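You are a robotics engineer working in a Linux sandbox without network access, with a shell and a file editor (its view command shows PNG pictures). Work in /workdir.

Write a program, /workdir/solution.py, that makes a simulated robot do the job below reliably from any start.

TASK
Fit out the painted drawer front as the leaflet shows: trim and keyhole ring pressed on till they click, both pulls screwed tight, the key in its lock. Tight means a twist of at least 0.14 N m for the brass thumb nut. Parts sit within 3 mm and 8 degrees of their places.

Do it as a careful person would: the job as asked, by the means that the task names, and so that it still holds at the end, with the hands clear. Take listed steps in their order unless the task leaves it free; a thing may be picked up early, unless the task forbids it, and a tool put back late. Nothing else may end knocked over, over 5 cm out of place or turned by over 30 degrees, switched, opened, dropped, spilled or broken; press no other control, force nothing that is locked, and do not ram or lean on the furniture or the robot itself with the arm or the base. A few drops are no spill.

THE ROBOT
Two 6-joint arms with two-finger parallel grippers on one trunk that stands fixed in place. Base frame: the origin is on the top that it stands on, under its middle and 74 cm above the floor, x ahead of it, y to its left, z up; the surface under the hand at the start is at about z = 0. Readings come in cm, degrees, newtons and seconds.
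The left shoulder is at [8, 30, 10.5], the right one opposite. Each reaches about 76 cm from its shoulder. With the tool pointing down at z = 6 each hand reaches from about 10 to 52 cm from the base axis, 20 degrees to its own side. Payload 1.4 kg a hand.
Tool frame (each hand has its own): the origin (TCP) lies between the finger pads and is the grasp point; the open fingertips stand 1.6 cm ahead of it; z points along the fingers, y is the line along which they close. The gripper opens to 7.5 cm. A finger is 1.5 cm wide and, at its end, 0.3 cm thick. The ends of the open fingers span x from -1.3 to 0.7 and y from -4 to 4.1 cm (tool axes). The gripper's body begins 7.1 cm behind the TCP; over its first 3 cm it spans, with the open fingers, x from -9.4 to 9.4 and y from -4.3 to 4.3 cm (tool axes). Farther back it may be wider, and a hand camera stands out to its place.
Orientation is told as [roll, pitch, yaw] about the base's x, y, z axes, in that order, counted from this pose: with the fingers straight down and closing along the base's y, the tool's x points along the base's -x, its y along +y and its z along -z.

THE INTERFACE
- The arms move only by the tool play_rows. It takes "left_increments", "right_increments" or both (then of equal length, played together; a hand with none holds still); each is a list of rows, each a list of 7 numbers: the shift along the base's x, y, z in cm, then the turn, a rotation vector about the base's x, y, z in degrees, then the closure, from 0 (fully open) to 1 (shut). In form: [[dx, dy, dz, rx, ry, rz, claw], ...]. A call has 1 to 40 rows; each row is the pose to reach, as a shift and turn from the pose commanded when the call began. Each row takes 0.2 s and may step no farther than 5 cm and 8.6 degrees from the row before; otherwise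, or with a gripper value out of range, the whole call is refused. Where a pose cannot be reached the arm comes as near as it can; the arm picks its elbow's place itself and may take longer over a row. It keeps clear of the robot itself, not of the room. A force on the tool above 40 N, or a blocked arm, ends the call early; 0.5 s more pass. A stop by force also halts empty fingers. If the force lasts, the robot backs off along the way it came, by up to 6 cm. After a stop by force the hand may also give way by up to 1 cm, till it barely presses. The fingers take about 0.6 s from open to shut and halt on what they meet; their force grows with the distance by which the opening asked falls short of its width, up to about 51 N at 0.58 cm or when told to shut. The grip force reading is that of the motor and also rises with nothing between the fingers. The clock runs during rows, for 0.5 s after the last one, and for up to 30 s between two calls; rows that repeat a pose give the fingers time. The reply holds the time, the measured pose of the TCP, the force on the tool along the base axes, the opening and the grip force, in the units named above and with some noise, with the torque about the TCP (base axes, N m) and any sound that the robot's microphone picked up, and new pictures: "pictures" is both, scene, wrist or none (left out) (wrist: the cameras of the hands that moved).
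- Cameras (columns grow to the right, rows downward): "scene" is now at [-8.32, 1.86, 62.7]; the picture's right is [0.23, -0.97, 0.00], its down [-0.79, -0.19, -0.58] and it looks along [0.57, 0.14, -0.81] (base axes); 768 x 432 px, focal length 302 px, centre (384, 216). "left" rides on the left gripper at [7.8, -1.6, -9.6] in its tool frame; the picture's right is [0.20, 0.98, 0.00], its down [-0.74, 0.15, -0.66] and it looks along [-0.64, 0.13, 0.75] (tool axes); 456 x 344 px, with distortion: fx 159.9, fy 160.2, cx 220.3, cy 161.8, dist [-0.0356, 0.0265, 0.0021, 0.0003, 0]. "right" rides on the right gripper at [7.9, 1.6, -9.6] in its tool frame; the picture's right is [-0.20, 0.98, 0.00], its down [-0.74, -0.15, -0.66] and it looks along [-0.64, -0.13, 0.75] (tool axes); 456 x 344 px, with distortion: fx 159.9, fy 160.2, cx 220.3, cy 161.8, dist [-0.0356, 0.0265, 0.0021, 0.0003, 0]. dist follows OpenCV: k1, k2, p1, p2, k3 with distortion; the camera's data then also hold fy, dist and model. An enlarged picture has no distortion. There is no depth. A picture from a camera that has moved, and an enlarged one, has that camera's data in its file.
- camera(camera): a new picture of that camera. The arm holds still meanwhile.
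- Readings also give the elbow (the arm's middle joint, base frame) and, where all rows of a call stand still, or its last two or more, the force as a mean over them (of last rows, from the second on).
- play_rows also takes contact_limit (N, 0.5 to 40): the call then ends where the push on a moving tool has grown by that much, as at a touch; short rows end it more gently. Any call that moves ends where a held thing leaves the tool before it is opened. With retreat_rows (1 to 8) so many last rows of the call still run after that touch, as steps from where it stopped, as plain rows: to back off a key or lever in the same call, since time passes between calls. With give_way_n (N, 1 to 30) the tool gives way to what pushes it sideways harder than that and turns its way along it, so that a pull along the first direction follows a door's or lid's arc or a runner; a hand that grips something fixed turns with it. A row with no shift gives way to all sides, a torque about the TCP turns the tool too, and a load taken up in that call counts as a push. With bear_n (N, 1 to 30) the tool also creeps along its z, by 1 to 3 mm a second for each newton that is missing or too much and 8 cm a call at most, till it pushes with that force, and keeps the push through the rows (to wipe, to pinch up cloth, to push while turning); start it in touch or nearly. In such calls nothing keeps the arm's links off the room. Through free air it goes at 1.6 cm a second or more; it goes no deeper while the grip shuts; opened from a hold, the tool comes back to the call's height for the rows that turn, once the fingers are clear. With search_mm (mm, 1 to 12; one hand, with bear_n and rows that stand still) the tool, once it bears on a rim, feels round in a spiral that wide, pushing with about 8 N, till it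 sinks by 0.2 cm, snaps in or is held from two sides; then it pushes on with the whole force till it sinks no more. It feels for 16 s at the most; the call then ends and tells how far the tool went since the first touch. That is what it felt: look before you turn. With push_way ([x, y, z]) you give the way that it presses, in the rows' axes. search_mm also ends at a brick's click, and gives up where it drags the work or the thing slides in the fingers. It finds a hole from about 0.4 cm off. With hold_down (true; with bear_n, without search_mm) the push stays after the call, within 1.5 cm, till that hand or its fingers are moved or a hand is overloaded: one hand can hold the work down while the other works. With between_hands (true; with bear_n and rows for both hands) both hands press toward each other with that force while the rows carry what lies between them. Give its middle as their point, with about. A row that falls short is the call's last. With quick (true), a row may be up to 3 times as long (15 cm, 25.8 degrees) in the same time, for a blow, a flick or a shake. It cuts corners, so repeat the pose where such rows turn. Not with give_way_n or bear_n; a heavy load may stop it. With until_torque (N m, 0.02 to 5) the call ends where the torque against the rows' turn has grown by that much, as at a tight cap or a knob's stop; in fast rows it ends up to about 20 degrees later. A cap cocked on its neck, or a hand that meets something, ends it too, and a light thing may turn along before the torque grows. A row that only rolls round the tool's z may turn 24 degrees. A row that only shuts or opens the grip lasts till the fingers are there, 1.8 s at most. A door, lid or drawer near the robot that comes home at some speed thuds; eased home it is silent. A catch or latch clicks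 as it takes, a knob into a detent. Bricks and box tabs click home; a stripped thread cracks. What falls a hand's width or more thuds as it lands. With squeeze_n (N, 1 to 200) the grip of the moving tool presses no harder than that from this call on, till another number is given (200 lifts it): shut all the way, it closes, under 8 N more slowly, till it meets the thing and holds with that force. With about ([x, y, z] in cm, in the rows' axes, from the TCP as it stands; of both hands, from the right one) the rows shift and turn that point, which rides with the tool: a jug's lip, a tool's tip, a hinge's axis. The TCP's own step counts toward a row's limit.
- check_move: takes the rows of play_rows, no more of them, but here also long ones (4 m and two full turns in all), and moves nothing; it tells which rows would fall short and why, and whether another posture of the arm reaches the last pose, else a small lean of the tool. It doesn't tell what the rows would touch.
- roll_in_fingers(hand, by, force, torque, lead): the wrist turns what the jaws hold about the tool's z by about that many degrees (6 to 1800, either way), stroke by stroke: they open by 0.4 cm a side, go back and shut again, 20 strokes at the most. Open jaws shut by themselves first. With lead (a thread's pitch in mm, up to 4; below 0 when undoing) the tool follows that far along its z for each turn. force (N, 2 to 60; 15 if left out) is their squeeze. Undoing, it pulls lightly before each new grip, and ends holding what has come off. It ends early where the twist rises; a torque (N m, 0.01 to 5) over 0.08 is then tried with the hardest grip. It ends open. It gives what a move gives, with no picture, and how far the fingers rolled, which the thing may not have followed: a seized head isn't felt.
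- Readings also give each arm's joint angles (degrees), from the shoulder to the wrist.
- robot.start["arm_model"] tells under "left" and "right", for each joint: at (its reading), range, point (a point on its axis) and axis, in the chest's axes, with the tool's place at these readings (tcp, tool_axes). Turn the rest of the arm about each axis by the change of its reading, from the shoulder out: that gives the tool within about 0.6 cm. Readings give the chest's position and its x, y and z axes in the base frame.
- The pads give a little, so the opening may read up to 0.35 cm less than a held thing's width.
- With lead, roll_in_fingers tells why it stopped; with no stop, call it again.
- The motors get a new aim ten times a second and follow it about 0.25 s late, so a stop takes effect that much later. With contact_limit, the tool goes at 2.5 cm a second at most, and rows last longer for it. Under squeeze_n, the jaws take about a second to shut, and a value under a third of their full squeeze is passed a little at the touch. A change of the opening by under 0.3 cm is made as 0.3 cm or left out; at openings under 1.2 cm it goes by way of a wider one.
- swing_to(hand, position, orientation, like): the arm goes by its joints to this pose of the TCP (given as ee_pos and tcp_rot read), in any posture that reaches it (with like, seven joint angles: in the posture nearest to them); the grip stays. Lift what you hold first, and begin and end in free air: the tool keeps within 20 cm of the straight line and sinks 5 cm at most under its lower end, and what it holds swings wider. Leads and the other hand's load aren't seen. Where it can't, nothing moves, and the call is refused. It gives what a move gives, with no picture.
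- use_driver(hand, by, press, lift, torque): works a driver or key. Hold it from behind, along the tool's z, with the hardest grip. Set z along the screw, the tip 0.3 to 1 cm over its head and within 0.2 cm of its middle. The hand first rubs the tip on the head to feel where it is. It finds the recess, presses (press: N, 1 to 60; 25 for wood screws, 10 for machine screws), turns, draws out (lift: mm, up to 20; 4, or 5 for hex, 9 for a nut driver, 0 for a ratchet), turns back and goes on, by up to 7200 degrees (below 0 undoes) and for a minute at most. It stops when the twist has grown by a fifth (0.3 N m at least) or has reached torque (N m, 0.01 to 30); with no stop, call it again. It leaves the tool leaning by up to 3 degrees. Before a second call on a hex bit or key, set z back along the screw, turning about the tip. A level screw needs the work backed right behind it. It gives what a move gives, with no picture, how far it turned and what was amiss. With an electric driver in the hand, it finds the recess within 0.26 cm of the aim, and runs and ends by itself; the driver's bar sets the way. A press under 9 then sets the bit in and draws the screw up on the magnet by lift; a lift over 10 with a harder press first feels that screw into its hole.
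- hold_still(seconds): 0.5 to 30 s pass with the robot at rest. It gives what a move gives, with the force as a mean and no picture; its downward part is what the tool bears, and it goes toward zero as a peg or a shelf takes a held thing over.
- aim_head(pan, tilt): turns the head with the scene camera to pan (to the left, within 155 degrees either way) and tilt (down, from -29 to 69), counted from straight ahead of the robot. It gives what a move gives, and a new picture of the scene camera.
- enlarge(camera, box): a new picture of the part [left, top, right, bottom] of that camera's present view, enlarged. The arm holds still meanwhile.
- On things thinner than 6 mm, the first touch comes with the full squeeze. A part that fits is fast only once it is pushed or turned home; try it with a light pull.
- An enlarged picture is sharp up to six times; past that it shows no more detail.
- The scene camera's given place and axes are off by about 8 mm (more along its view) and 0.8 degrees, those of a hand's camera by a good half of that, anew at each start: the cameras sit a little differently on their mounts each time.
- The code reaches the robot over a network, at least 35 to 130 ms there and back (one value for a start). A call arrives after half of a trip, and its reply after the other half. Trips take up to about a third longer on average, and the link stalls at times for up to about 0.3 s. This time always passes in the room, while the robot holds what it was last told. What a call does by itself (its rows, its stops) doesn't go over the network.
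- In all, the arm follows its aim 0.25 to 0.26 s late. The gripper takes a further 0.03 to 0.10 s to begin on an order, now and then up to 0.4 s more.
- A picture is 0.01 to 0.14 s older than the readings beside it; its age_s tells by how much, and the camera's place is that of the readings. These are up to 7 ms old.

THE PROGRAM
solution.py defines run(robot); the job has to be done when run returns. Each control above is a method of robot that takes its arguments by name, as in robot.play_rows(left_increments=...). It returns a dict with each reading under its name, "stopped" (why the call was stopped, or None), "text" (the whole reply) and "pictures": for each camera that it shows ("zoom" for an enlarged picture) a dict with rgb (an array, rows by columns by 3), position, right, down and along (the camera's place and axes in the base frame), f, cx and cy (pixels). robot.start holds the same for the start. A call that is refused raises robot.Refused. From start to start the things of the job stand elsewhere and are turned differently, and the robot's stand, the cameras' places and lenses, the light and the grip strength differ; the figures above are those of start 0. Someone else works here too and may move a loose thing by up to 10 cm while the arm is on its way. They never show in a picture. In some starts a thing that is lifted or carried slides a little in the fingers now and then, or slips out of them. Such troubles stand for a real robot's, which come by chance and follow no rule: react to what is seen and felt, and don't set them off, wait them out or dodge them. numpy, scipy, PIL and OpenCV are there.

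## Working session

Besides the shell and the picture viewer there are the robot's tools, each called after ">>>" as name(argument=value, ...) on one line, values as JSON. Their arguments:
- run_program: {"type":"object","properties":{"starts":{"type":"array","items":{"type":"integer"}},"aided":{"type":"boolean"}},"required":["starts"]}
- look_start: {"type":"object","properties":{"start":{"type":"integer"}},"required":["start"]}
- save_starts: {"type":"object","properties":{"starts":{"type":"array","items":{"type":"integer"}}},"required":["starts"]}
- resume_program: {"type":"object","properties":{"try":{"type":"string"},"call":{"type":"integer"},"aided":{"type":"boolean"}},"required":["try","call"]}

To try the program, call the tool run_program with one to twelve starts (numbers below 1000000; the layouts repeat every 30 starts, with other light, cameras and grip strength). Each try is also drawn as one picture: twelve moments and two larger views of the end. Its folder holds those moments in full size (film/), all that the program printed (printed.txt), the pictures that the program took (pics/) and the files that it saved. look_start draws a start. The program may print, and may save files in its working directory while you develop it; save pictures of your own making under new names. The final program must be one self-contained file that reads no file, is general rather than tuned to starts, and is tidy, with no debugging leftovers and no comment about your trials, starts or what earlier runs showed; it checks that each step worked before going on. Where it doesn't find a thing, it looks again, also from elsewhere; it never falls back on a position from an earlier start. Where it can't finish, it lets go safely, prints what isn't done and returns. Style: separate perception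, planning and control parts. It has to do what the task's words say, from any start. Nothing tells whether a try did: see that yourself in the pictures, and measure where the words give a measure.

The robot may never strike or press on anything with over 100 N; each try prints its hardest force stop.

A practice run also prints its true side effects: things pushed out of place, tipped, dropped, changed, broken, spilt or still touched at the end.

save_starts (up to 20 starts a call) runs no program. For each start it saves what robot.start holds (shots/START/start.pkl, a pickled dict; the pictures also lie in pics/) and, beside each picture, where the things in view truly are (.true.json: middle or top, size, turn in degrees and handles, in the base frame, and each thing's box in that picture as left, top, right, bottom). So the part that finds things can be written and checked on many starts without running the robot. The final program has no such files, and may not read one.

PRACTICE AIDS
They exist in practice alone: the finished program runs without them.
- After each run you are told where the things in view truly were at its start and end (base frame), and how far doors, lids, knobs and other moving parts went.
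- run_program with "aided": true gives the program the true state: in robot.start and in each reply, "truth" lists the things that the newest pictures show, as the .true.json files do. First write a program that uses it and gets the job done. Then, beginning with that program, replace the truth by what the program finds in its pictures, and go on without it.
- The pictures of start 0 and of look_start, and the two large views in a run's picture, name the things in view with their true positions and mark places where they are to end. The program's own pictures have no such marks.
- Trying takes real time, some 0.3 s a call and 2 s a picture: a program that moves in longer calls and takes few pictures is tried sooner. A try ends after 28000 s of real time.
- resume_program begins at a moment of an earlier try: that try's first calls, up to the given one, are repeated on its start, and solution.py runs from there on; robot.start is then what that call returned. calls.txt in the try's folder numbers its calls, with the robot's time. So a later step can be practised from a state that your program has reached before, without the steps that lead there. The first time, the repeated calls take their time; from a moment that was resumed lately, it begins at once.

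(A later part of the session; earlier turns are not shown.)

```bash
cd /workdir; cat src/p00_head.py src/p10_geometry.py src/p20_shapes.py src/p25_kit.py src/p27_parts.py
```

```text
"""Fits out a painted drawer front with two arms, in the order of its leaflet.

Lengths are in cm, angles in degrees, forces in newtons. A pose is a 4 x 4 matrix.
"""
import itertools
from dataclasses import dataclass, field

import cv2
import numpy as np
from scipy.spatial.transform import Rotation


# ======================================================================================
# Geometry
# ======================================================================================

X_AXIS, Y_AXIS, Z_AXIS = np.eye(3)
FINGERS_DOWN = np.diag([-1.0, 1.0, -1.0])


def unit(vector):
    vector = np.asarray(vector, float)
    return vector / max(np.linalg.norm(vector), 1e-12)


def rotation(vector):
    """The rotation matrix of a rotation vector."""
    return cv2.Rodrigues(np.radians(np.asarray(vector, float)))[0]


def rotation_vector(matrix):
    return np.degrees(Rotation.from_matrix(matrix).as_rotvec())


def make_pose(axes=np.eye(3), position=(0, 0, 0)):
    pose = np.eye(4)
    pose[:3, :3], pose[:3, 3] = axes, position
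    return pose


def flat_pose(x, y, z, yaw=0.0):
    return make_pose(rotation(yaw * Z_AXIS), (x, y, z))


def inverse(pose):
    return make_pose(pose[:3, :3].T, -pose[:3, :3].T @ pose[:3, 3])


def apply(pose, points):
    return np.asarray(points, float) @ pose[:3, :3].T + pose[:3, 3]


def nudged(pose, step):
    """The pose shifted by step[:3] and turned about its own origin by step[3:] (outer axes)."""
    return make_pose(rotation(step[3:]) @ pose[:3, :3], pose[:3, 3] + step[:3])


def shifted(pose, shift):
    return make_pose(pose[:3, :3], pose[:3, 3] + shift)


def raised(pose, height):
    return shifted(pose, height * Z_AXIS)


def step_between(start, end):
    """The step for which nudged(start, step) is end."""
    return np.r_[end[:3, 3] - start[:3, 3], rotation_vector(end[:3, :3] @ start[:3, :3].T)]


def yaw_of(pose):
    return np.degrees(np.arctan2(pose[1, 0], pose[0, 0]))


def tilt_of(pose):
    return np.degrees(np.arccos(np.clip(pose[2, 2], -1, 1)))


def turn_onto(source, target):
    """The smallest rotation that takes one direction into another."""
    axis = np.cross(source, target)
    return rotation(unit(axis) * np.degrees(np.arctan2(np.linalg.norm(axis), source @ target)))



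def carried_to(lever):
    """The matrix that turns a body's small step at one point into its step at a point a lever away."""
    matrix = np.eye(6)
    matrix[:3, 3:] = np.radians(np.cross(np.eye(3), lever)).T
    return matrix

# ======================================================================================
# Models: shapes made of flat faces and convex solids
# ======================================================================================

@dataclass
class Piece:
    """A flat polygon (with a normal) or a convex solid (without one) of a single material."""
    points: np.ndarray
    material: str
    normal: np.ndarray = None
    level: float = 0.0
    weight: float = 1.0


def circle(radius, centre=(0, 0), count=40):
    angle = np.linspace(0, 2 * np.pi, count, endpoint=False)
    return np.c_[np.cos(angle), np.sin(angle)] * radius + centre


def rectangle(half_x, half_y, centre=(0, 0)):
    return np.array([[1, 1], [-1, 1], [-1, -1], [1, -1]]) * [half_x, half_y] + centre


def at_height(outline, z):
    return np.c_[outline, np.full(len(outline), z)]


def face(outline, z, material, up=1, weight=1.0):
    return [Piece(at_height(outline, z), material, up * Z_AXIS, z, weight)]


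def lathe(profile, material, centre=(0, 0), count=40, weight=1.0):
    """The convex solid of revolution through the (radius, z) pairs of the profile."""
    points = np.vstack([at_height(circle(r, centre, count), z) for r, z in profile])
    return [Piece(points, material, None, points[:, 2].mean(), weight)]


def dome(radius, z, height, material, centre=(0, 0), count=20):
    angles = np.radians([0, 15, 30, 45, 60, 80])
    return lathe(zip(radius * np.cos(angles), z + height * np.sin(angles)), material, centre, count)


def prism(outline, low, high, top, side, bottom=None, weight=1.0):
    outline = np.asarray(outline, float)
    if cv2.contourArea(outline.astype(np.float32), True) < 0:
        outline = outline[::-1]
    pieces = face(outline, low, bottom or top, -1, weight)
    for a, b in zip(outline, np.roll(outline, -1, axis=0)):
        corners = np.array([[*a, low], [*b, low], [*b, high], [*a, high]])
        pieces.append(Piece(corners, side, unit([b[1] - a[1], a[0] - b[0], 0]), (low + high) / 2, weight))
    return pieces + face(outline, high, top, 1, weight)


def tube(path, material, count=16):
    """Cones along a path of (x, y, z, radius) nodes."""
    pieces = []
    for a, b in zip(np.array(path[:-1]), np.array(path[1:])):
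        axes = turn_onto(Z_AXIS, unit(b[:3] - a[:3]))
        points = np.vstack([at_height(circle(node[3], count=count), 0) @ axes.T + node[:3] for node in (a, b)])
        pieces.append(Piece(points, material, None, points[:, 2].mean()))
    return pieces


def moved(pieces, pose):
    return [Piece(apply(pose, p.points), p.material, None if p.normal is None else pose[:3, :3] @ p.normal,
                  p.level + pose[2, 3], p.weight) for p in pieces]


class Shape:
    """A list of pieces, stacked along the shape's z axis."""

    def __init__(self, pieces):
        self.pieces = pieces
        self.points = np.vstack([p.points for p in pieces])
        self.ends = np.cumsum([0] + [len(p.points) for p in pieces])
        self.middles = np.array([p.points.mean(axis=0) for p in pieces])
        self.normals = np.array([np.zeros(3) if p.normal is None else p.normal for p in pieces])
        self.levels = np.array([p.level for p in pieces])
        self.low, self.high = self.points.min(axis=0), self.points.max(axis=0)
        self.corners = np.array(list(itertools.product(*zip(self.low, self.high))))

    def painting_order(self, eye):
        """The pieces that face the eye, the hindmost first."""
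        offset = eye - self.middles
        facing = (offset * self.normals).sum(axis=1) >= 0
        depth = np.abs(eye[2] - self.levels) + 1e-6 * np.linalg.norm(offset, axis=1) * ~self.normals[:, 2].astype(bool)
        return [i for i in np.argsort(-np.round(depth, 7), kind="stable") if facing[i]]



# ======================================================================================
# Models: the kit, its parts and the gripper
# The kit frame has its origin on the middle of the board's top, x away from the robot, y to its left.
# ======================================================================================

SHEET_LEVEL, TABLE_LEVEL = -2.0, -3.4
SHEET_OUTLINE = rectangle(16.355, 41.87, (5.765, 0))
SIGNS = (1, -1)
LONG_SEAT_X, SHORT_SEAT_Y = 7.1, 22.1
STUD_X, STUD_YS, STUD_HEIGHT = 1.6, (10.3, 16.7), 1.73
BARREL, BARREL_HEIGHT = (0.4, 0.0), 0.8
PEG_HEIGHT = 0.6
LEAF_SEAT = (0.55, 4.43)
LEAF_PEGS = ((1.38, 4.72), (-1.05, 3.8))
LEAF_OUTLINE = np.c_[
    [3.55, 2.09, 1.87, 0.79, 0.28, -0.62, -1.23, -1.92, -2.43, -3.21, -3.51, -2.30, -1.33, -0.83, 0.16, 0.78, 1.46,
     2.08, 2.47, 2.97],
    [1.72, 1.53, 2.12, 1.63, 2.11, 1.44, 1.70, 0.84, 0.90, -0.17, -1.36, -2.05, -1.66, -2.13, -1.46, -1.72, -0.87,
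     -0.92, 0.05, 0.25]]
PLATE_QUARTER = np.array([(1.44, 0.6), (1.72, 1.45), (1.24, 2.24), (1.73, 3.15), (1.24, 4.03), (1.31, 4.76),
                          (0.6, 5.45)])
PLATE_THICKNESS, EYE_THICKNESS, EYE_SPACING = 0.35, 0.59, 3.2
KEY_BOW = 4.52


def peg(centre):
    return (lathe([(0.305, 0), (0.305, PEG_HEIGHT - 0.1), (0.225, PEG_HEIGHT)], "peg", centre, 20)
            + face(circle(0.225, centre, 20), PEG_HEIGHT, "peg_top"))


def board_pieces():
    outline = rectangle(8.92, 23.95)
    pieces = prism(outline, SHEET_LEVEL, 0, "paint", "paint_side", weight=0)[:-1] + face(outline, 0, "paint", weight=0.3)
    pegs = []
    for s in SIGNS:
        pieces += face(rectangle(0.635, 19.73, (s * LONG_SEAT_X, 0)), 0, "bare")
        pieces += face(rectangle(4.73, 0.635, (0, s * SHORT_SEAT_Y)), 0, "bare")
        pieces += face((0.9 * LEAF_OUTLINE + LEAF_SEAT) * [1, s], 0, "bare", weight=0.3)
        pegs += [(x, s * y) for x, y in LEAF_PEGS]
        for t in SIGNS:
            pieces += face(circle(1.405, (s * LONG_SEAT_X, t * SHORT_SEAT_Y)), 0, "bare")
            pegs += [(s * LONG_SEAT_X, t * SHORT_SEAT_Y), (s * LONG_SEAT_X, t * 15), (s * 3, t * SHORT_SEAT_Y)]
        for y in STUD_YS:
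            pieces += lathe([(0.3, 0), (0.3, STUD_HEIGHT - 0.15), (0.2, STUD_HEIGHT)], "steel", (STUD_X, s * y), 20)
    pieces += [piece for centre in pegs for piece in peg(centre)]
    pieces += lathe([(0.584, 0), (0.584, BARREL_HEIGHT)], "barrel", BARREL)
    pieces += face(circle(0.584, BARREL), BARREL_HEIGHT, "bright_steel") + face(circle(0.29, BARREL), BARREL_HEIGHT, "hole")
    return pieces


def block(half_x, half_y, centre, height, weight=0.0):
    return prism(rectangle(half_x, half_y, centre), SHEET_LEVEL, SHEET_LEVEL + height, "block", "block_side", weight=weight)


def sheet_pieces():
    """The plywood sheet with the jig round the board and the rests of the pulls and the key."""
    pieces = prism(SHEET_OUTLINE, TABLE_LEVEL, SHEET_LEVEL, "sheet", "ply_edge", weight=0)[:-1]
    pieces += face(SHEET_OUTLINE, SHEET_LEVEL, "sheet", weight=0.5)
    for s in SIGNS:
        pieces += block(0.75, 4.25, (1.1, s * 33.45), 0.4)
        for t in SIGNS:
            pieces += block(0.6, 2.5, (s * 9.6, t * 21.5), 1.0) + block(2.5, 0.6, (s * 6.5, t * 24.6), 1.0)
            pieces += block(2.3, 0.28, (-7.3, s * 34.5 + t * 2.15), 0.8)
    return pieces + block(1.4, 1.4, (20.26, -38.5), 2.0, 0.5)


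def moulding_pieces(length):
    pieces = prism(rectangle(0.78, length / 2 - 0.02), 0, 1.05, "walnut", "walnut_side")
    for y in np.arange(length) - length / 2 + 0.5:
        pieces += dome(0.41, 1.05, 0.42, "gold", (0, y))
    return pieces


def disc(radius, height, side, end):
    return face(circle(radius), 0, end, -1) + lathe([(radius, 0), (radius, height)], side) + face(circle(radius), height, end)


def rosette_pieces():
    pieces = disc(1.69, 1.08, "walnut_side", "walnut") + dome(0.48, 1.08, 0.5, "orange")
    return pieces + [piece for centre in circle(0.975, count=8) for piece in dome(0.366, 1.08, 0.44, "gold", centre)]


def leaf_pieces(side):
    return prism(LEAF_OUTLINE * [1, side], 0, 1.1, "teal", "teal_side")


def ring_pieces():
    bore = circle(0.61)
    return disc(1.29, 0.95, "brass", "brass_face") + face(bore, 0.95, "bore") + face(bore, 0, "bore", -1)


def plate_pieces():
    half = np.vstack([[(1.92, 0)], PLATE_QUARTER, [(0, 6)], PLATE_QUARTER[::-1] * [-1, 1]])
    pieces = prism(np.vstack([half, -half]), 0, PLATE_THICKNESS, "brass_face", "brass")
    for s in SIGNS:
        pieces += face(circle(0.35, (0, s * EYE_SPACING)), PLATE_THICKNESS, "bore")
    boss = dome(1.0, PLATE_THICKNESS, 1.4 - PLATE_THICKNESS, "brass_face")[0]
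    return pieces + [Piece(boss.points * [1, 1.55, 1], boss.material, None, boss.level, 0)]


def bail_pieces():
    arm = np.array([(-0.7, 3.2, 0.25, 0.26), (-1.62, 3.3, 0.3, 0.28), (-2.7, 3.61, 0.28, 0.37), (-3.8, 3.09, 0.3, 0.47),
                    (-4.15, 1.94, 0.28, 0.385), (-4.3, 1.17, 0.29, 0.385)])
    knuckle = lathe([(0.46, -1.17), (0.77, -0.68), (0.77, 0.68), (0.46, 1.17)], "brass")
    pieces = moved(knuckle, make_pose(rotation(90 * X_AXIS), (-4.3, 0, 0.29)))
    for s in SIGNS:
        eye = disc(0.85, EYE_THICKNESS, "brass", "brass_face") + face(circle(0.36), EYE_THICKNESS, "bore")
        pieces += tube(arm * [1, s, 1, 1], "brass") + moved(eye, flat_pose(0, s * EYE_SPACING, 0))
    return pieces


def nut_pieces():
    return (lathe([(1.08, 0), (1.08, 1.0), (0.68, 1.5)], "brass")
            + lathe([(0.68, 1.5), (0.65, 1.9), (0.45, 2.25), (0.05, 2.4)], "brass"))


def key_pieces():
    bow = disc(1.18, 0.45, "key", "key_face") + face(circle(0.6), 0.45, "sheet") + face(circle(0.6), 0, "sheet", -1)
    bow = moved(bow, make_pose(rotation(90 * Y_AXIS), (-0.225, 0, KEY_BOW)))
    return lathe([(0.23, 0), (0.23, KEY_BOW - 1.15)], "key") + bow


BOARD, SHEET = Shape(board_pieces()), Shape(sheet_pieces())

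OPEN_GAP, FINGERTIP = 7.5, 1.45
FINGER_TIP = [(0.62, 0, 1.38), (0.57, 0.294, 1.38), (-0.51, 0, 1.385), (-0.51, 0.294, 1.385)]
FINGER_WAIST = [(-0.03, 0, -1.33), (0.61, 0.769, -1.34), (-1.77, 0, -0.04), (-1.77, 0.615, -0.04)]
FINGER_ROOT = [(-0.73, 0.271, -4.94), (0.665, 2.458, -5.41), (-5.39, 0.271, -3.92), (-5.39, 1.966, -3.92)]


def box_points(low, high):
    return np.array(list(itertools.product(*zip(low, high))), float)


def finger_pieces(gap):
    return [Piece((np.array(points) + [0, gap / 2, 0]) * [1, s, 1], "finger")
            for s in SIGNS for points in (FINGER_TIP + FINGER_WAIST, FINGER_WAIST + FINGER_ROOT)]


def gripper_shape(gap):
    """The fingers, whose edges count, and the carriages and housing, which only hide things."""
    reach = gap / 2 + 2.7
    boxes = [((-6.2, -reach, -7.5), (0.7, reach, -5.6)), ((-8, -5.2, -13), (0, 5.2, -7))]
    return Shape(finger_pieces(gap) + [Piece(box_points(*box), "finger", None, -8, 0) for box in boxes])


@dataclass(eq=False)
class Kind:
    """A kind of part. Its frame has its origin under it and z up, as it sits on the board."""
    name: str
    shape: Shape
    seats: list          # its places on the board
    entry: float         # the height of its origin at which it first meets its peg, stud or barrel
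    symmetry: int        # how many turns about z leave it looking the same
    grip_points: list    # where the middle of the pads may go, the best first
    grip_yaws: list      # the tool's turn about z; at 0 the fingers close along y
    width: float         # between the pads
    floor: float = 0.25  # the fingertips stay above this


@dataclass(eq=False)
class Part:
    kind: Kind
    pose: np.ndarray
    seated: bool = False


def along_y(z, *places):
    return [(0, y, z) for y in places]


ANY_YAW = list(range(0, 360, 15))
ACROSS_X = [90, -90]
PULL_Y = sum(STUD_YS) / 2
LONG_MOULDING = Kind("long moulding", Shape(moulding_pieces(40)), [flat_pose(s * LONG_SEAT_X, 0, 0) for s in SIGNS],
                     PEG_HEIGHT, 2, along_y(0.65, 0, 2, -2, 4, -4), ACROSS_X, 1.56)
SHORT_MOULDING = Kind("short moulding", Shape(moulding_pieces(10)), [flat_pose(0, s * SHORT_SEAT_Y, 0, 90) for s in SIGNS],
                      PEG_HEIGHT, 2, along_y(0.65, 0, 1.5, -1.5, 3, -3), ACROSS_X, 1.56)
ROSETTE = Kind("rosette", Shape(rosette_pieces()),
               [flat_pose(s * LONG_SEAT_X, t * SHORT_SEAT_Y, 0) for s in SIGNS for t in SIGNS],
               PEG_HEIGHT, 8, along_y(0.65, 0), ANY_YAW, 3.38)
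LEAVES = [Kind(name, Shape(leaf_pieces(s)), [flat_pose(LEAF_SEAT[0], s * LEAF_SEAT[1], 0)], PEG_HEIGHT, 1,
               along_y(0.65, 0), [s * 22, s * 22 + 180], 3.7) for name, s in (("left leaf", 1), ("right leaf", -1))]
RING = Kind("keyhole ring", Shape(ring_pieces()), [flat_pose(*BARREL, 0)], BARREL_HEIGHT, 24, along_y(0.6, 0), ANY_YAW, 2.58)
PLATE = Kind("back plate", Shape(plate_pieces()), [flat_pose(STUD_X, s * PULL_Y, 0) for s in SIGNS], STUD_HEIGHT, 2,
             along_y(0.2, 0), ACROSS_X, 3.8, -0.3)
BAIL = Kind("bail", Shape(bail_pieces()), [flat_pose(STUD_X, s * PULL_Y, PLATE_THICKNESS) for s in SIGNS], STUD_HEIGHT, 1,
            [(-4.3, 0, 0.3)], ACROSS_X, 1.54, -0.15)
NUT = Kind("thumb nut", Shape(nut_pieces()),
           [flat_pose(STUD_X, s * y, PLATE_THICKNESS + EYE_THICKNESS) for s in SIGNS for y in STUD_YS], STUD_HEIGHT, 24,
           along_y(0.6, 0), ANY_YAW, 2.16, 0.2)
KEY = Kind("key", Shape(key_pieces()), [flat_pose(*BARREL, -1.0)], BARREL_HEIGHT, 2, along_y(KEY_BOW, 0), ACROSS_X, 0.45)
```

```bash
cd /workdir; cat src/p30_vision.py
```

```text
# ======================================================================================
# Perception: fitting the models to pictures
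# ======================================================================================

COLOURS = {
    "table": (80, 74, 68), "sheet": (175, 160, 130), "ply_edge": (110, 95, 65), "block": (180, 148, 98),
    "block_side": (135, 105, 65), "paint": (210, 120, 42), "paint_side": (115, 55, 28),
    "bare": (172, 142, 92), "peg": (125, 95, 58), "peg_top": (190, 152, 102), "steel": (150, 146, 140),
    "barrel": (150, 85, 35), "bright_steel": (185, 185, 185), "hole": (25, 18, 12),
    "walnut": (88, 62, 48), "walnut_side": (55, 36, 28), "gold": (215, 158, 48), "orange": (215, 100, 35),
    "teal": (45, 128, 112), "teal_side": (28, 85, 72), "brass": (140, 100, 32), "brass_face": (150, 110, 36),
    "bore": (85, 60, 22), "key": (125, 118, 105), "key_face": (125, 112, 90), "finger": (45, 44, 42),
}
MATERIALS = list(COLOURS)
SHINY = ("brass", "brass_face", "bore", "steel", "key", "key_face", "barrel")
NEAR_PLANE = 0.5


def tones(rgb):
    """Two hue measures and a brightness; their differences hardly depend on the light."""
    logs = np.log(np.asarray(rgb, np.float32) + 8)
    red, green, blue = logs[..., 0], logs[..., 1], logs[..., 2]
    return np.stack([red - green, (red + green) / 2 - blue, 0.15 * red + 0.25 * green + 0.1 * blue], axis=-1)


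MATERIAL_TONES = tones([COLOURS[m] for m in MATERIALS])
MATERIAL_SHINES = np.array([m in SHINY for m in MATERIALS])


class View:
    """A picture without distortion, and the pose of its camera."""

    def __init__(self, rgb, focal, centre, pose):
        self.rgb, self.focal, self.centre, self.pose = rgb, focal, np.asarray(centre, float), pose
        self.size = np.array(rgb.shape[1::-1])
        self.smooth = cv2.GaussianBlur(rgb.astype(np.float32), (0, 0), 0.7)

    def pixels(self, in_camera):
        return self.centre + self.focal * in_camera[..., :2] / np.maximum(in_camera[..., 2:], 1e-3)

    def project(self, points):
        return self.pixels(apply(inverse(self.pose), points))

    def rays(self, pixels):
        slopes = (np.asarray(pixels, float) - self.centre) / self.focal
        return np.concatenate([slopes, np.ones_like(slopes[..., :1])], axis=-1) @ self.pose[:3, :3].T

    def on_level(self, pixels, z):
        """Where the rays through the pixels meet the level z."""
        rays = self.rays(pixels)
        return self.pose[:3, 3] + rays * (z - self.pose[2, 3]) / np.minimum(rays[..., 2:], -1e-3)

    def inside(self, pixels, margin=0):
        return np.all((pixels >= margin) & (pixels < self.size - margin), axis=-1)

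    def sample(self, pixels, image=None):
        grid = (pixels - 0.5).astype(np.float32)
        return cv2.remap(self.smooth if image is None else image, grid[..., 0], grid[..., 1], cv2.INTER_LINEAR,
                         borderMode=cv2.BORDER_REPLICATE)

    def limits(self):
        """Planes (normal, offset) in the camera's frame that bound what it shows, with a small margin."""
        low, high = (-20 - self.centre) / self.focal, (self.size + 20 - self.centre) / self.focal
        return np.array([[0, 0, 1, -NEAR_PLANE], [1, 0, -low[0], 0], [0, 1, -low[1], 0],
                         [-1, 0, high[0], 0], [0, -1, high[1], 0]])


def clip_polygon(points, planes):
    for plane in planes:
        side = points @ plane[:3] + plane[3]
        if len(points) == 0 or side.min() >= 0:
            continue
        after, side_after = np.roll(points, -1, axis=0), np.roll(side, -1)
        crosses = (side >= 0) != (side_after >= 0)
        share = side / np.where(crosses, side - side_after, 1)
        both = np.stack([points, points + share[:, None] * (after - points)], axis=1)
        points = both[np.c_[side >= 0, crosses]]
    return points


class Drawing:
    """What a view would show of some bodies, which are (shape, pose) pairs, the hindmost first."""

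    def __init__(self, view, bodies, under=None):
        self.view = view
        self.ids = np.zeros(view.rgb.shape[:2], np.int32) if under is None else under.ids.copy()
        self.materials = [MATERIALS.index("table")] if under is None else list(under.materials)
        self.outlines = [self.draw(shape, pose) for shape, pose in bodies]

    def draw(self, shape, pose):
        view, planes, outlines = self.view, self.view.limits(), []
        to_camera = inverse(view.pose) @ pose
        if np.any((apply(to_camera, shape.corners) @ planes[:, :3].T + planes[:, 3]).max(axis=0) < 0):
            return outlines
        points = apply(to_camera, shape.points)
        sides = points @ planes[:, :3].T + planes[:, 3]
        hidden = (np.maximum.reduceat(sides, shape.ends[:-1]) < 0).any(axis=1)
        cut = (np.minimum.reduceat(sides, shape.ends[:-1]) < 0).any(axis=1)
        for index in shape.painting_order(inverse(to_camera)[:3, 3]):
            if hidden[index]:
                continue
            piece, outline = shape.pieces[index], points[shape.ends[index]:shape.ends[index + 1]]
            if piece.normal is None:
                outline = outline[outline[:, 2] > NEAR_PLANE]
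                outline = outline[cv2.convexHull(view.pixels(outline).astype(np.float32), returnPoints=False)[:, 0]]
            if cut[index]:
                outline = clip_polygon(outline, planes)
            if len(outline) < 3:
                continue
            pixels = view.pixels(outline)
            if cv2.contourArea(pixels.astype(np.float32), True) < 0:
                outline, pixels = outline[::-1], pixels[::-1]
            cv2.fillPoly(self.ids, [np.round((pixels - 0.5) * 16).astype(np.int32)], len(self.materials), shift=4)
            outlines.append((len(self.materials), piece.weight, outline))
            self.materials.append(MATERIALS.index(piece.material))
        return outlines

    def material_map(self):
        return np.array(self.materials)[self.ids]

    def edges(self, body, spacing):
        """Evenly spaced samples of a body's visible edges between different materials."""
        view, outlines = self.view, [o for o in self.outlines[body] if o[1] > 0]
        if not outlines:
            return None
        starts = np.vstack([o[2] for o in outlines])
        ends = np.vstack([np.roll(o[2], -1, axis=0) for o in outlines])
        owner = np.repeat(np.arange(len(outlines)), [len(o[2]) for o in outlines])
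        run = view.pixels(ends) - view.pixels(starts)
        length = np.linalg.norm(run, axis=1) + 1e-9
        total = np.cumsum(length)
        marks = np.arange(spacing / 2, total[-1], spacing)
        index = np.searchsorted(total, marks)
        share = (1 - (total[index] - marks) / length[index])[:, None]
        near, far = (1 - share) / starts[index, 2:], share / ends[index, 2:]
        points = (near * starts[index] + far * ends[index]) / (near + far)
        normals = run[index, ::-1] * [1, -1] / length[index, None]
        pixels = view.pixels(points)
        keep = view.inside(pixels, 4)
        points, normals, pixels, owner = points[keep], normals[keep], pixels[keep], owner[index][keep]
        inner, outer = (self.ids[tuple((pixels + side * normals).astype(int).T[::-1])] for side in (-1.5, 1.8))
        ids, materials = np.array([o[0] for o in outlines])[owner], np.array(self.materials)
        keep = (inner == ids) & (outer < ids) & (materials[inner] != materials[outer])
        if not keep.any():
            return None
        return Edges(view, apply(view.pose, points[keep]), pixels[keep], normals[keep], materials[inner[keep]],
                     materials[outer[keep]], np.array([o[1] for o in outlines])[owner[keep]])


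@dataclass
class Edges:
    """Edge samples of a model in one view, and how far from them the picture shows its edges."""
    view: View
    points: np.ndarray
    pixels: np.ndarray
    normals: np.ndarray
    inner: np.ndarray
    outer: np.ndarray
    weights: np.ndarray
    offsets: np.ndarray = None
    strengths: np.ndarray = None

    def search(self, reach):
        """Finds, along each normal, the nearby change of colour that suits the two materials best."""
        stride = max(0.5, reach / 14)
        steps = np.arange(-np.ceil(reach / stride) - 3, np.ceil(reach / stride) + 4) * stride
        lines = self.pixels[:, None] + steps[None, :, None] * self.normals[:, None]
        along = self.normals[:, None, ::-1] * [1, -1] * max(1.0, stride)
        colour = sum(self.view.sample(lines + side * along) for side in (-1, 0, 1)) / 3
        tone = tones(colour)
        change = tone[:, 4:] - tone[:, :-4]
        expected = MATERIAL_TONES[self.outer] - MATERIAL_TONES[self.inner]
        size = np.linalg.norm(expected, axis=1, keepdims=True)
        unsure = (size < 0.45) & (MATERIAL_SHINES[self.inner] | MATERIAL_SHINES[self.outer])[:, None]
        magnitude = np.linalg.norm(change, axis=2)
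        matching = np.einsum("nsk,nk->ns", change, expected / np.maximum(size, 1e-6))
        response = np.where(unsure, magnitude, np.maximum(matching, 0) ** 2 / (magnitude + 1e-6))
        middle, rows = steps[2:-2], np.arange(len(lines))
        peaks = (response[:, 1:-1] >= response[:, :-2]) & (response[:, 1:-1] > response[:, 2:])
        best = 1 + np.argmax(peaks * response[:, 1:-1] * np.exp(-0.5 * (middle[1:-1] / (0.7 * reach)) ** 2), axis=1)
        self.strengths = peaks[rows, best - 1] * response[rows, best] / np.where(unsure[:, 0], 0.3, 0.6 * size[:, 0])
        self.offsets = middle[best] + stride * self.centre_of_change(colour, best + 2)
        self.strengths *= self.view.inside(self.pixels + self.offsets[:, None] * self.normals, 2)
        return self

    @staticmethod
    def centre_of_change(colour, index):
        """Where, counted from the index, each line of colours is half way through its change."""
        window = np.clip(index[:, None] + np.arange(-3, 4), 0, colour.shape[1] - 1)
        local = colour[np.arange(len(colour))[:, None], window]
        slope = np.maximum(np.einsum("nsk,nk->ns", np.diff(local, axis=1), local[:, -1] - local[:, 0]), 0) ** 2
        return slope @ (np.arange(6) - 2.5) / (slope.sum(axis=1) + 1e-9)

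    def trust(self):
        return self.weights * np.clip((self.strengths - 0.12) / 0.4, 0, 1)

    def linearised(self, change, origin):
        """Residuals in pixels once the body has undergone a change, and their slopes for a further step."""
        view, points = self.view, apply(change, self.points)
        in_camera = apply(inverse(view.pose), points)
        residuals = ((view.pixels(in_camera) - self.pixels) * self.normals).sum(axis=1) - self.offsets
        slope = np.c_[self.normals, -(self.normals * in_camera[:, :2]).sum(axis=1) / in_camera[:, 2]]
        slope = slope * (view.focal / in_camera[:, 2:]) @ view.pose[:3, :3].T
        return residuals, np.c_[slope, np.radians(np.cross(points - origin, slope))]


@dataclass
class Fit:
    pose: np.ndarray
    covariance: np.ndarray
    match: float = 0.0
    samples: int = 0
    edges: list = field(default_factory=list)


def spread(shift, turn, axes=np.eye(3), lever=np.zeros(3)):
    """The covariance of a pose that may shift along and turn about the axes, about a point a lever away."""
    mixing = np.zeros((6, 6))
    mixing[:3, :3] = axes * shift
    mixing[3:, 3:] = axes * turn
    mixing[:3, 3:] = np.radians(np.cross(lever, mixing[3:, 3:].T)).T
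    return mixing @ mixing.T


def fit_shape(views, shape, pose, covariance, reaches, behind=(), in_front=(), spacing=3.0, prior=None):
    """Moves a shape until its edges lie on those of the views; reaches are search widths in pixels.

    The pose is drawn toward the prior pose, or else the first pose, as firmly as the covariance says.
    """
    prior = pose if prior is None else prior
    firmness = np.linalg.inv(covariance)
    grounds = [Drawing(view, behind) for view in views]
    finest = max(view.focal for view in views)
    found = []
    for reach in reaches:
        found = []
        for view, ground in zip(views, grounds):
            edges = Drawing(view, [(shape, pose), *in_front], ground).edges(0, spacing)
            if edges is not None:
                found.append(edges.search(max(2.0, reach * view.focal / finest)))
        if not found:
            return Fit(pose, covariance)
        drawn = inverse(pose)
        widths = np.concatenate([np.full(len(e.points), max(2.0, reach * e.view.focal / finest)) for e in found])
        trust = np.concatenate([e.trust() for e in found])
        for narrowing in (0.8, 0.6, 0.45, 0.3, 0.3):
            residuals, slopes = map(np.concatenate, zip(*(e.linearised(pose @ drawn, pose[:3, 3]) for e in found)))
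            weights = trust / (1 + (residuals / (narrowing * widths)) ** 2) ** 2 / (0.45 * widths) ** 2
            normal = slopes.T @ (slopes * weights[:, None]) + firmness
            step = np.linalg.solve(normal, firmness @ step_between(pose, prior) - slopes.T @ (weights * residuals))
            pose = nudged(pose, step)
    counted = np.concatenate([e.weights for e in found])
    match = (np.minimum(2 * trust, counted) / (1 + (residuals / 1.2) ** 4)).sum() / counted.sum()
    return Fit(pose, np.linalg.inv(normal), match, len(residuals), found)
```

```bash
cd /workdir; cat src/p50_kinematics.py src/p55_errors.py src/p60_planning.py src/p70_arm.py
```

```text
# ======================================================================================
# Planning: the arms' kinematics
# ======================================================================================

JOINTS = [0, 1, 3, 4, 5, 6]
JOINT_MARGIN = np.array([5, 5, 8, 3, 5, 4])


def signed_angle(axis, source, target):
    """The turn about the axis that takes the source direction nearest to the target; rows broadcast."""
    sine = (np.cross(source, target) * axis).sum(axis=-1)
    cosine = (source * target).sum(axis=-1) - (source * axis).sum(axis=-1) * (target * axis).sum(axis=-1)
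    return np.degrees(np.arctan2(sine, cosine))


def turned(vectors, axis, angle):
    """The vectors turned about the axis; rows broadcast."""
    angle = np.radians(np.asarray(angle))[..., None]
    along = axis * (vectors * axis).sum(axis=-1, keepdims=True)
    return along + (vectors - along) * np.cos(angle) + np.cross(axis, vectors) * np.sin(angle)


class Linkage:
    """One arm's six joints in the kit frame: a swivel, three parallel hinges, a wrist yaw and a roll."""

    def __init__(self, model, chest):
        self.rest = np.array(model["at"])[JOINTS]
        self.limits = np.array(model["range"])[JOINTS]
        self.points = apply(chest, np.array(model["point"])[JOINTS])
        self.axes = np.array([unit(axis) for axis in np.array(model["axis"])[JOINTS]]) @ chest[:3, :3].T
        self.tool = chest @ make_pose(Rotation.from_matrix(np.transpose(model["tool_axes"])).as_matrix(), model["tcp"])
        self.wrist = self.points[4] + self.axes[4] * ((self.points[5] - self.points[4]) @ self.axes[4])

    def chain(self, angles):
        """The tool's pose, and a point on and the direction of each joint's axis."""
        link, points, axes = np.eye(4), [], []
        for point, axis, change in zip(self.points, self.axes, angles - self.rest):
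            points.append(apply(link, point))
            axes.append(link[:3, :3] @ axis)
            turn = rotation(axis * change)
            link = link @ make_pose(turn, point - turn @ point)
        return link @ self.tool, np.array(points), np.array(axes)

    def pose(self, angles):
        return self.chain(angles)[0]

    def solve(self, poses):
        """The elbow-up joint angles for each pose; not a number where the arm is too short."""
        change = np.asarray(poses) @ inverse(self.tool)
        swivel, hinge, yaw, roll = self.axes[[0, 1, 4, 5]]
        foot, shoulder, elbow, cuff = self.points[:4]
        wrist = change[..., :3, :3] @ self.wrist + change[..., :3, 3] - foot
        first = signed_angle(swivel, np.cross(hinge, Z_AXIS), wrist)
        wrist, roll_now, yaw_now = (turned(v, swivel, -first) for v in (wrist, change[..., :3, :3] @ roll,
                                                                        change[..., :3, :3] @ yaw))
        pitch = signed_angle(hinge, np.cross(hinge, roll), np.cross(hinge, roll_now))
        span = wrist + foot - turned(self.wrist - cuff, hinge, pitch) - shoulder
        upper, lower = elbow - shoulder, cuff - elbow
        lengths = np.linalg.norm([upper, lower], axis=1)
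        cosine = ((span ** 2).sum(axis=-1) - lengths @ lengths) / (2 * lengths.prod())
        third = np.degrees(np.arccos(np.where(np.abs(cosine) < 1, cosine, np.nan))) - signed_angle(hinge, upper, lower)
        second = signed_angle(hinge, upper + turned(lower, hinge, third), span)
        yaw_axis = turned(yaw, hinge, pitch)
        fifth = signed_angle(yaw_axis, turned(roll, hinge, pitch), roll_now)
        sixth = signed_angle(roll_now, yaw_axis, yaw_now)
        angles = self.rest + np.stack([first, second, third, pitch - second - third, fifth, sixth], axis=-1)
        middle = self.limits.mean(axis=1)
        return (angles - middle + 180) % 360 - 180 + middle

    def slack(self, angles):
        """How many degrees the angles keep from the nearest limit; below zero where they can't be taken."""
        room = np.minimum(angles - self.limits[:, 0], self.limits[:, 1] - angles) - JOINT_MARGIN
        return np.nan_to_num(room, nan=-180).min(axis=-1)

    def upper_arms(self, angles):
        """The shoulder and the elbow at each set of angles."""
        foot, shoulder, elbow = self.points[:3]
        change = angles - self.rest
        elbow = shoulder + turned(elbow - shoulder, self.axes[1], change[..., 1])
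        return [foot + turned(point - foot, self.axes[0], change[..., 0]) for point in (shoulder, elbow)]


class ArmErrors:
    """A Kalman filter for where the tool truly is, given what the motors read.

    Its state holds the arm's footing (shift and turn), and each joint's offset, sag under its load, and play.
    """
    PLAY = np.array([0.25, 0.2, 0.2, 0.3, 0.4, 0.5])
    PLAY_TRAVEL = 25.0
    USUAL_LOADS = np.array([1, 90, 45, 10, 8, 8])
    JITTER = np.diag([0.02] * 3 + [0.06] * 3) ** 2

    def __init__(self, linkage, angles):
        self.linkage, self.angles = linkage, angles
        self.state = np.zeros(24)
        self.covariance = np.diag(np.r_[1.0, 1.0, 0.5, 0.4, 0.4, 1.0, [1.5] * 6, [1.2] * 6, self.PLAY] ** 2)

    def loads(self, angles):
        tool, points, axes = self.linkage.chain(angles)
        masses = [(2, 1.5, points[2]), (3, 1.0, points[3]), (6, 0.8, apply(tool, (-3.5, 0, -10)))]
        torques = sum(mass * (np.arange(6) < joints) * (np.cross(place - points, -Z_AXIS) * axes).sum(axis=1)
                      for joints, mass, place in masses)
        return torques / self.USUAL_LOADS

    def footing(self):
        foot = make_pose(position=self.linkage.points[0])
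        return nudged(foot, self.state[:6]) @ inverse(foot)

    def slips(self, angles):
        """By how much the joints truly stand off these readings."""
        offsets, sags, play = self.state[6:].reshape(3, 6)
        return offsets + sags * self.loads(angles) + play

    def true_pose(self, angles):
        return self.footing() @ self.linkage.pose(angles + self.slips(angles))

    def correction(self, angles):
        """The motion that takes the pose read at these angles to the true one."""
        return self.true_pose(angles) @ inverse(self.linkage.pose(angles))

    def angles_for(self, poses):
        """Roughly the angles to be read when the tool truly has each of the poses."""
        return self.linkage.solve(inverse(self.footing()) @ poses) - self.slips(self.angles)

    def reading_for(self, pose):
        """The pose to be read when the tool truly has this one."""
        reading = pose
        for _ in range(3):
            angles = self.linkage.solve(reading)
            reading = inverse(self.correction(self.angles if np.isnan(angles).any() else angles)) @ pose
        return reading

    def follow(self, angles):
        """The play of the joints is the less known the farther they have moved."""
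        kept = np.r_[np.ones(18), np.full(6, np.exp(-np.linalg.norm(angles - self.angles) / self.PLAY_TRAVEL))]
        self.angles, self.state = angles, self.state * kept
        self.covariance = self.covariance * np.outer(kept, kept) + np.diag((1 - kept ** 2) * np.tile(self.PLAY, 4) ** 2)

    def slopes(self):
        tool, points, axes = self.linkage.chain(self.angles)
        joints = np.vstack([np.radians(np.cross(axes, tool[:3, 3] - points)).T, axes.T])
        return np.hstack([carried_to(tool[:3, 3] - points[0]), joints, joints * self.loads(self.angles), joints])

    def doubt(self):
        """The covariance of the tool's pose."""
        slopes = self.slopes()
        return slopes @ self.covariance @ slopes.T + self.JITTER

    def learn(self, step, covariance):
        """Takes in a sighting that has moved the believed pose by the step and narrowed its doubt to the covariance."""
        doubt = self.doubt()
        gain = self.covariance @ self.slopes().T @ np.linalg.inv(doubt)
        self.state = self.state + gain @ step
        self.covariance = self.covariance - gain @ (doubt - covariance) @ gain.T


# ======================================================================================
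# Planning: clearance, routes and grasps
# ======================================================================================

def finger_samples():
    """Points on the faces of the finger on the +y side, with the jaws shut."""
    sections = np.array([FINGER_TIP, FINGER_WAIST, FINGER_ROOT])
    sections[0, :, 2] = FINGERTIP
    sections = np.vstack([np.linspace(sections[0], sections[1], 9), np.linspace(sections[1], sections[2], 5)[1:]])
    return np.vstack([np.linspace(section[:2], section[2:], 6).reshape(-1, 3) for section in sections])


def housing_samples():
    """Points on the gripper's carriages, its motors and its camera."""
    def grid(*ranges):
        return np.array(list(itertools.product(*(np.linspace(*r) for r in ranges))))
    motors = np.vstack([at_height(circle(3.2, (-4.4, 0), 8), z) for z in (-11, -15, -19)])
    return np.vstack([grid((-8, 0.7, 5), (-5.5, 5.5, 7), (-7, -7, 1)), grid((2, 9.4, 5), (-3, 3, 4), (-11, -8.2, 2)), motors])


FINGER_SAMPLES, HOUSING_SAMPLES = finger_samples(), housing_samples()


def both_fingers(gap):
    finger = FINGER_SAMPLES + [0, gap / 2, 0]
    return np.vstack([finger, finger * [1, -1, 1]])


def carry_points(poses, points):
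    """The points, given in the frame of each of the poses."""
    return points @ np.swapaxes(poses[..., :3, :3], -1, -2) + poses[..., None, :3, 3]


class Relief:
    """The heights of everything that stands on the table, on a grid."""
    CELL, CORNER, CELLS = 0.15, np.array([-45.0, -78.0]), (640, 1040)

    def __init__(self, pieces):
        self.heights = np.full(self.CELLS, TABLE_LEVEL, np.float32)
        for piece in sorted(pieces, key=lambda piece: piece.points[:, 2].max()):
            cells = (((piece.points[:, :2] - self.CORNER) / self.CELL - 0.5)[:, ::-1] * 16).astype(np.int32)
            outline = cv2.convexHull(cells) if piece.normal is None else cells
            cv2.fillPoly(self.heights, [outline], float(piece.points[:, 2].max()), shift=4)
        self.widened = {}

    def height(self, points, margin):
        """The greatest height within the margin round each point."""
        if margin not in self.widened:
            size = 2 * int(round(margin / self.CELL)) + 1
            self.widened[margin] = cv2.dilate(self.heights, cv2.getStructuringElement(cv2.MORPH_ELLIPSE, (size, size)))
        cells = np.clip(((points[..., :2] - self.CORNER) / self.CELL).astype(int), 0, np.array(self.CELLS) - 1)
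        return self.widened[margin][cells[..., 0], cells[..., 1]]

    def clearance(self, poses, points, margin):
        """How far the lowest of the points stays above things, in each of the poses."""
        points = carry_points(poses, points)
        return (points[..., 2] - self.height(points, margin)).min(axis=-1)


def distance_to_segment(points, start, end):
    run = end - start
    share = np.clip(((points - start) * run).sum(axis=-1) / (run * run).sum(axis=-1), 0, 1)
    return np.linalg.norm(points - start - share[..., None] * run, axis=-1)


class Workspace:
    """Where one arm can hold its gripper, given the robot's own columns and the things on the table."""
    UPPER_ARM_RADIUS = 4.5

    def __init__(self, errors, columns, relief):
        self.errors, self.linkage, self.columns, self.relief = errors, errors.linkage, columns, relief

    def room_to_robot(self, poses, angles):
        points = carry_points(poses, np.vstack([HOUSING_SAMPLES, both_fingers(4)[::40]]))
        shoulders, elbows = (joint[..., None, :] for joint in self.linkage.upper_arms(angles))
        rooms = [distance_to_segment(points, shoulders, elbows).min(axis=-1) - self.UPPER_ARM_RADIUS]
        for start, end, radius in self.columns:
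            rooms.append(distance_to_segment(points, start, end).min(axis=-1) - radius)
            if np.linalg.norm(start[:2] - self.linkage.points[0, :2]) > 1:
                rooms.append(distance_to_segment(elbows[..., 0, :], start, end) - radius - self.UPPER_ARM_RADIUS)
        return np.min(rooms, axis=0)

    def costs(self, poses, gap, hover):
        """How ill each pose suits the tool with that opening; infinite where it can't be taken."""
        poses, index = np.unique(np.round(poses, 4) + 0.0, axis=0, return_inverse=True)
        angles = self.errors.angles_for(poses)
        above = self.errors.angles_for(make_pose(position=hover * Z_AXIS) @ poses)
        slack = np.minimum(self.linkage.slack(angles), self.linkage.slack(above) + 2)
        level = np.abs(poses[:, 2, 1]) < np.sin(np.radians(14))
        good = (slack > 0) & level & (poses[:, 2, 2] < -0.5)
        costs = np.full(len(poses), np.inf)
        poses, fingers = poses[good], both_fingers(gap)
        rooms = [(self.relief.clearance(poses, fingers, 0.0), 0.1, 0.05, 30),
                 (self.relief.clearance(poses, fingers, 0.15), 0.1, 0.1, 3),
                 (self.relief.clearance(poses, fingers, 0.45), 0.1, 0.3, 1),
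                 (self.relief.clearance(poses, HOUSING_SAMPLES, 1.05), 1.2, 0.8, 10),
                 (self.room_to_robot(poses, angles[good]), 2.5, 2.0, 10), (slack[good], 6, 6, 1)]
        costs[good] = sum(price * np.clip((wanted - room) / scale, 0, 1) for room, wanted, scale, price in rooms)
        costs[good] += 20 * np.abs(poses[:, 2, 1]) + 0.3 * (angles[good, 5] / 100) ** 2
        costs[good] += np.where((rooms[3][0] < 0) | (rooms[4][0] < 0), np.inf, 0)
        return costs[index.ravel()]

    def lifted(self, angles, level):
        """The angles with the tool raised to the level, leaning outward as far as its reach demands."""
        pose = self.errors.true_pose(angles)
        if pose[2, 3] >= level:
            return angles
        hinge = self.linkage.chain(angles)[2][1]
        poses = np.array([nudged(pose, np.r_[0, 0, level - pose[2, 3], -lean * hinge]) for lean in range(0, 45, 3)])
        options = self.errors.angles_for(poses)
        slack = self.linkage.slack(options)
        if slack.max() < -2:
            return angles - [0, 1.2 * (level - pose[2, 3]), 0, 0, 0, 0]
        return options[np.argmax(np.minimum(slack, 0))]

    def route(self, start, goal, load):
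        """Sets of angles that lead up, across and down to the goal; the load is points that ride with the tool."""
        points = np.vstack([HOUSING_SAMPLES, load])
        for level in (-2, 2, 4, 6, 8, 10, 13, 16, 20):
            nodes = [self.lifted(start, level), self.lifted(goal, level)]
            poses = np.array([self.errors.true_pose(angles) for angles in np.linspace(*nodes, 24)])
            if self.relief.clearance(poses, points, 1.5).min() > 1.5:
                break
        return nodes + [goal]


PAD = np.array([-0.1, 0, FINGERTIP - 0.4])
LEANS = (0, -6, 6, -12, 12, -20, 20, -28, 28, -36, 36, -44, 44)


def grasps_of(kind):
    """The tool's poses in the part's frame, and what each costs."""
    poses, costs = [], []
    for (rank, point), yaw, lean in itertools.product(enumerate(kind.grip_points), kind.grip_yaws, LEANS):
        axes = rotation(yaw * Z_AXIS) @ rotation(lean * Y_AXIS) @ FINGERS_DOWN
        pose = make_pose(axes, point - axes @ PAD)
        poses.append(raised(pose, max(0, kind.floor - apply(pose, FINGER_SAMPLES)[:, 2].min())))
        costs.append((lean / 14) ** 2 + 0.8 * ((rank + 1) // 2))
    return np.array(poses), np.array(costs)


def turns_of(pose, count):
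    return [pose @ flat_pose(0, 0, 0, 360 * index / count) for index in range(count)]


# ======================================================================================
# Control: one arm with its gripper and camera
# ======================================================================================

class Link:
    """The robot's controls; keeps the latest readings."""

    def __init__(self, robot):
        self.robot, self.start, self.readings = robot, robot.start, robot.start
        self.base = np.eye(4)

    def call(self, control, **arguments):
        reply = getattr(self.robot, control)(**arguments)
        if "left_ee_pos" in reply:
            self.readings = reply
        return reply

    def picture(self, camera, box):
        return self.call("enlarge", camera=camera, box=[int(round(value)) for value in box])["pictures"]["zoom"]


def camera_pose(picture):
    axes = np.transpose([picture["right"], picture["down"], picture["along"]])
    return make_pose(Rotation.from_matrix(axes).as_matrix(), picture["position"])


def view_of(picture, pose):
    return View(picture["rgb"], picture["f"], (picture["cx"], picture["cy"]), pose)


def box_round(pixels, size, least_width):
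    """The box, shaped like the picture and inside it, that holds the pixels."""
    low, high = np.clip(pixels.min(axis=0), 0, size), np.clip(pixels.max(axis=0), 0, size)
    extent = size * min(1.0, max(least_width / size[0], *((high - low) / size)))
    corner = np.clip((low + high - extent) / 2, 0, size - extent)
    return np.r_[corner, corner + extent]


class Arm:
    ROW_SHIFT, ROW_TURN, ROW_JOINTS = 3.0, 7.0, 5.0

    def __init__(self, link, side):
        self.link, self.side = link, side
        chest = make_pose(np.transpose(link.start["chest axes"]), link.start["chest position"])
        self.linkage = Linkage(link.start["arm_model"][side], link.base @ chest)
        self.errors = ArmErrors(self.linkage, self.angles())
        picture = link.start["pictures"][side]
        self.lens = view_of(picture, np.eye(4))
        self.mount = inverse(self.reading()) @ link.base @ camera_pose(picture)
        self.closure = 1 - self.gap() / OPEN_GAP

    def read(self, name):
        return self.link.readings[f"{self.side}_{name}"]

    def angles(self):
        return np.array(self.read("joint angles"))[JOINTS]

    def gap(self):
        return self.read("finger_gap")

    def force(self):
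        return self.link.base[:3, :3] @ self.read("contact_force")

    def reading(self):
        axes = Rotation.from_euler("xyz", self.read("tcp_rot"), degrees=True).as_matrix() @ FINGERS_DOWN
        return self.link.base @ make_pose(axes, self.read("ee_pos"))

    def pose(self):
        """Where the tool is believed to be."""
        return self.errors.correction(self.angles()) @ self.reading()

    def call(self, control, **arguments):
        reply = self.link.call(control, **arguments)
        self.errors.follow(self.angles())
        return reply

    def play(self, steps, **options):
        """Plays steps, given in the kit's axes, as rows."""
        to_base = self.link.base[:3, :3]
        rows = [[*map(float, step[:3] @ to_base), *map(float, step[3:] @ to_base), float(self.closure)] for step in steps]
        return self.call("play_rows", **{f"{self.side}_increments": rows}, **options)

    def shift(self, step, pace=1.0, **options):
        """Moves along a straight line by the step."""
        share = max(np.linalg.norm(step[:3]) / self.ROW_SHIFT, np.linalg.norm(step[3:]) / self.ROW_TURN) / pace
        count = int(np.clip(np.ceil(share), 1, 40))
        return self.play([step * (row + 1) / count for row in range(count)], **options)

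    def glide(self, pose, pace=1.0, **options):
        return self.shift(step_between(self.reading(), self.errors.reading_for(pose)), pace, **options)

    def swing(self, waypoints):
        """Moves by the joints through the given sets of angles."""
        path = [self.angles()]
        for angles in waypoints:
            count = max(1, int(np.ceil(np.abs(angles - path[-1]).max() / self.ROW_JOINTS)))
            while True:
                leg = np.linspace(path[-1], angles, count + 1)
                poses = [self.linkage.pose(node) for node in leg]
                steps = np.array([step_between(a, b) for a, b in zip(poses, poses[1:])])
                if np.all(np.linalg.norm(steps.reshape(-1, 2, 3), axis=2) <= [self.ROW_SHIFT, self.ROW_TURN]):
                    break
                count += 1
            path += list(leg[1:])
        poses = [self.linkage.pose(node) for node in path]
        for first in range(0, len(poses) - 1, 40):
            reply = self.play([step_between(poses[first], pose) for pose in poses[first + 1:first + 41]])
            if reply["stopped"]:
                return False
        return True

    def set_gap(self, gap, **options):
        self.closure = float(np.clip(1 - gap / OPEN_GAP, 0, 1))
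        return self.play([np.zeros(6)] * 2, **options)

    def view(self, points=None, least_width=76):
        """A picture of all that the camera sees, or an enlarged one of some points."""
        camera, size = self.pose() @ self.mount, self.lens.size
        box = np.r_[0, 0, size] if points is None else box_round(self.lens.project(apply(inverse(camera), points)),
                                                                size, least_width)
        return view_of(self.link.picture(self.side, box), camera)

    def locate(self, views, scenery, in_hand=()):
        """Corrects the believed pose, and the views' poses, by fitting the fixed things to the views."""
        believed, doubt = self.pose(), self.errors.doubt()
        carry = carried_to(-believed[:3, 3])
        nearby = [(shape, believed @ pose) for shape, pose in [*in_hand, (gripper_shape(self.gap()), np.eye(4))]]
        width = 2.5 * max(view.focal for view in views) * (np.sqrt(np.trace(doubt[:3, :3])) / 18 + 0.002)
        reaches = [reach for reach in (40, 28, 20, 14, 9, 6) if reach < width] + [4, 3, 2]
        fit = fit_shape(views, scenery, np.eye(4), carry @ doubt @ carry.T, reaches, in_front=nearby)
        back = np.linalg.inv(carry)
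        self.errors.learn(step_between(believed, inverse(fit.pose) @ believed), back @ fit.covariance @ back.T)
        for view in views:
            view.pose = inverse(fit.pose) @ view.pose
        return fit

    def calibrate(self, scenery):
        """Finds where the camera sits by fitting the fingers to a picture of them."""
        tool, fingers = self.pose(), Shape(finger_pieces(self.gap()))
        view = self.view(apply(tool, fingers.points[fingers.points[:, 2] > -2] * 1.4))
        view.pose = self.mount
        doubt = spread(np.array([0.5, 0.5, 0.8]), 0.4, self.mount[:3, :3], self.mount[:3, 3])
        fits = [fit_shape([view], fingers, make_pose(position=self.mount[:3, :3] @ guess), doubt, [30, 20, 12, 8, 5, 3, 2],
                          behind=[(scenery, inverse(tool))], prior=np.eye(4))
                for guess in np.vstack([np.zeros(3), 0.7 * np.eye(3), -0.7 * np.eye(3)])]
        best = max(fits, key=lambda fit: fit.match)
        self.mount = inverse(best.pose) @ self.mount
        return best
```

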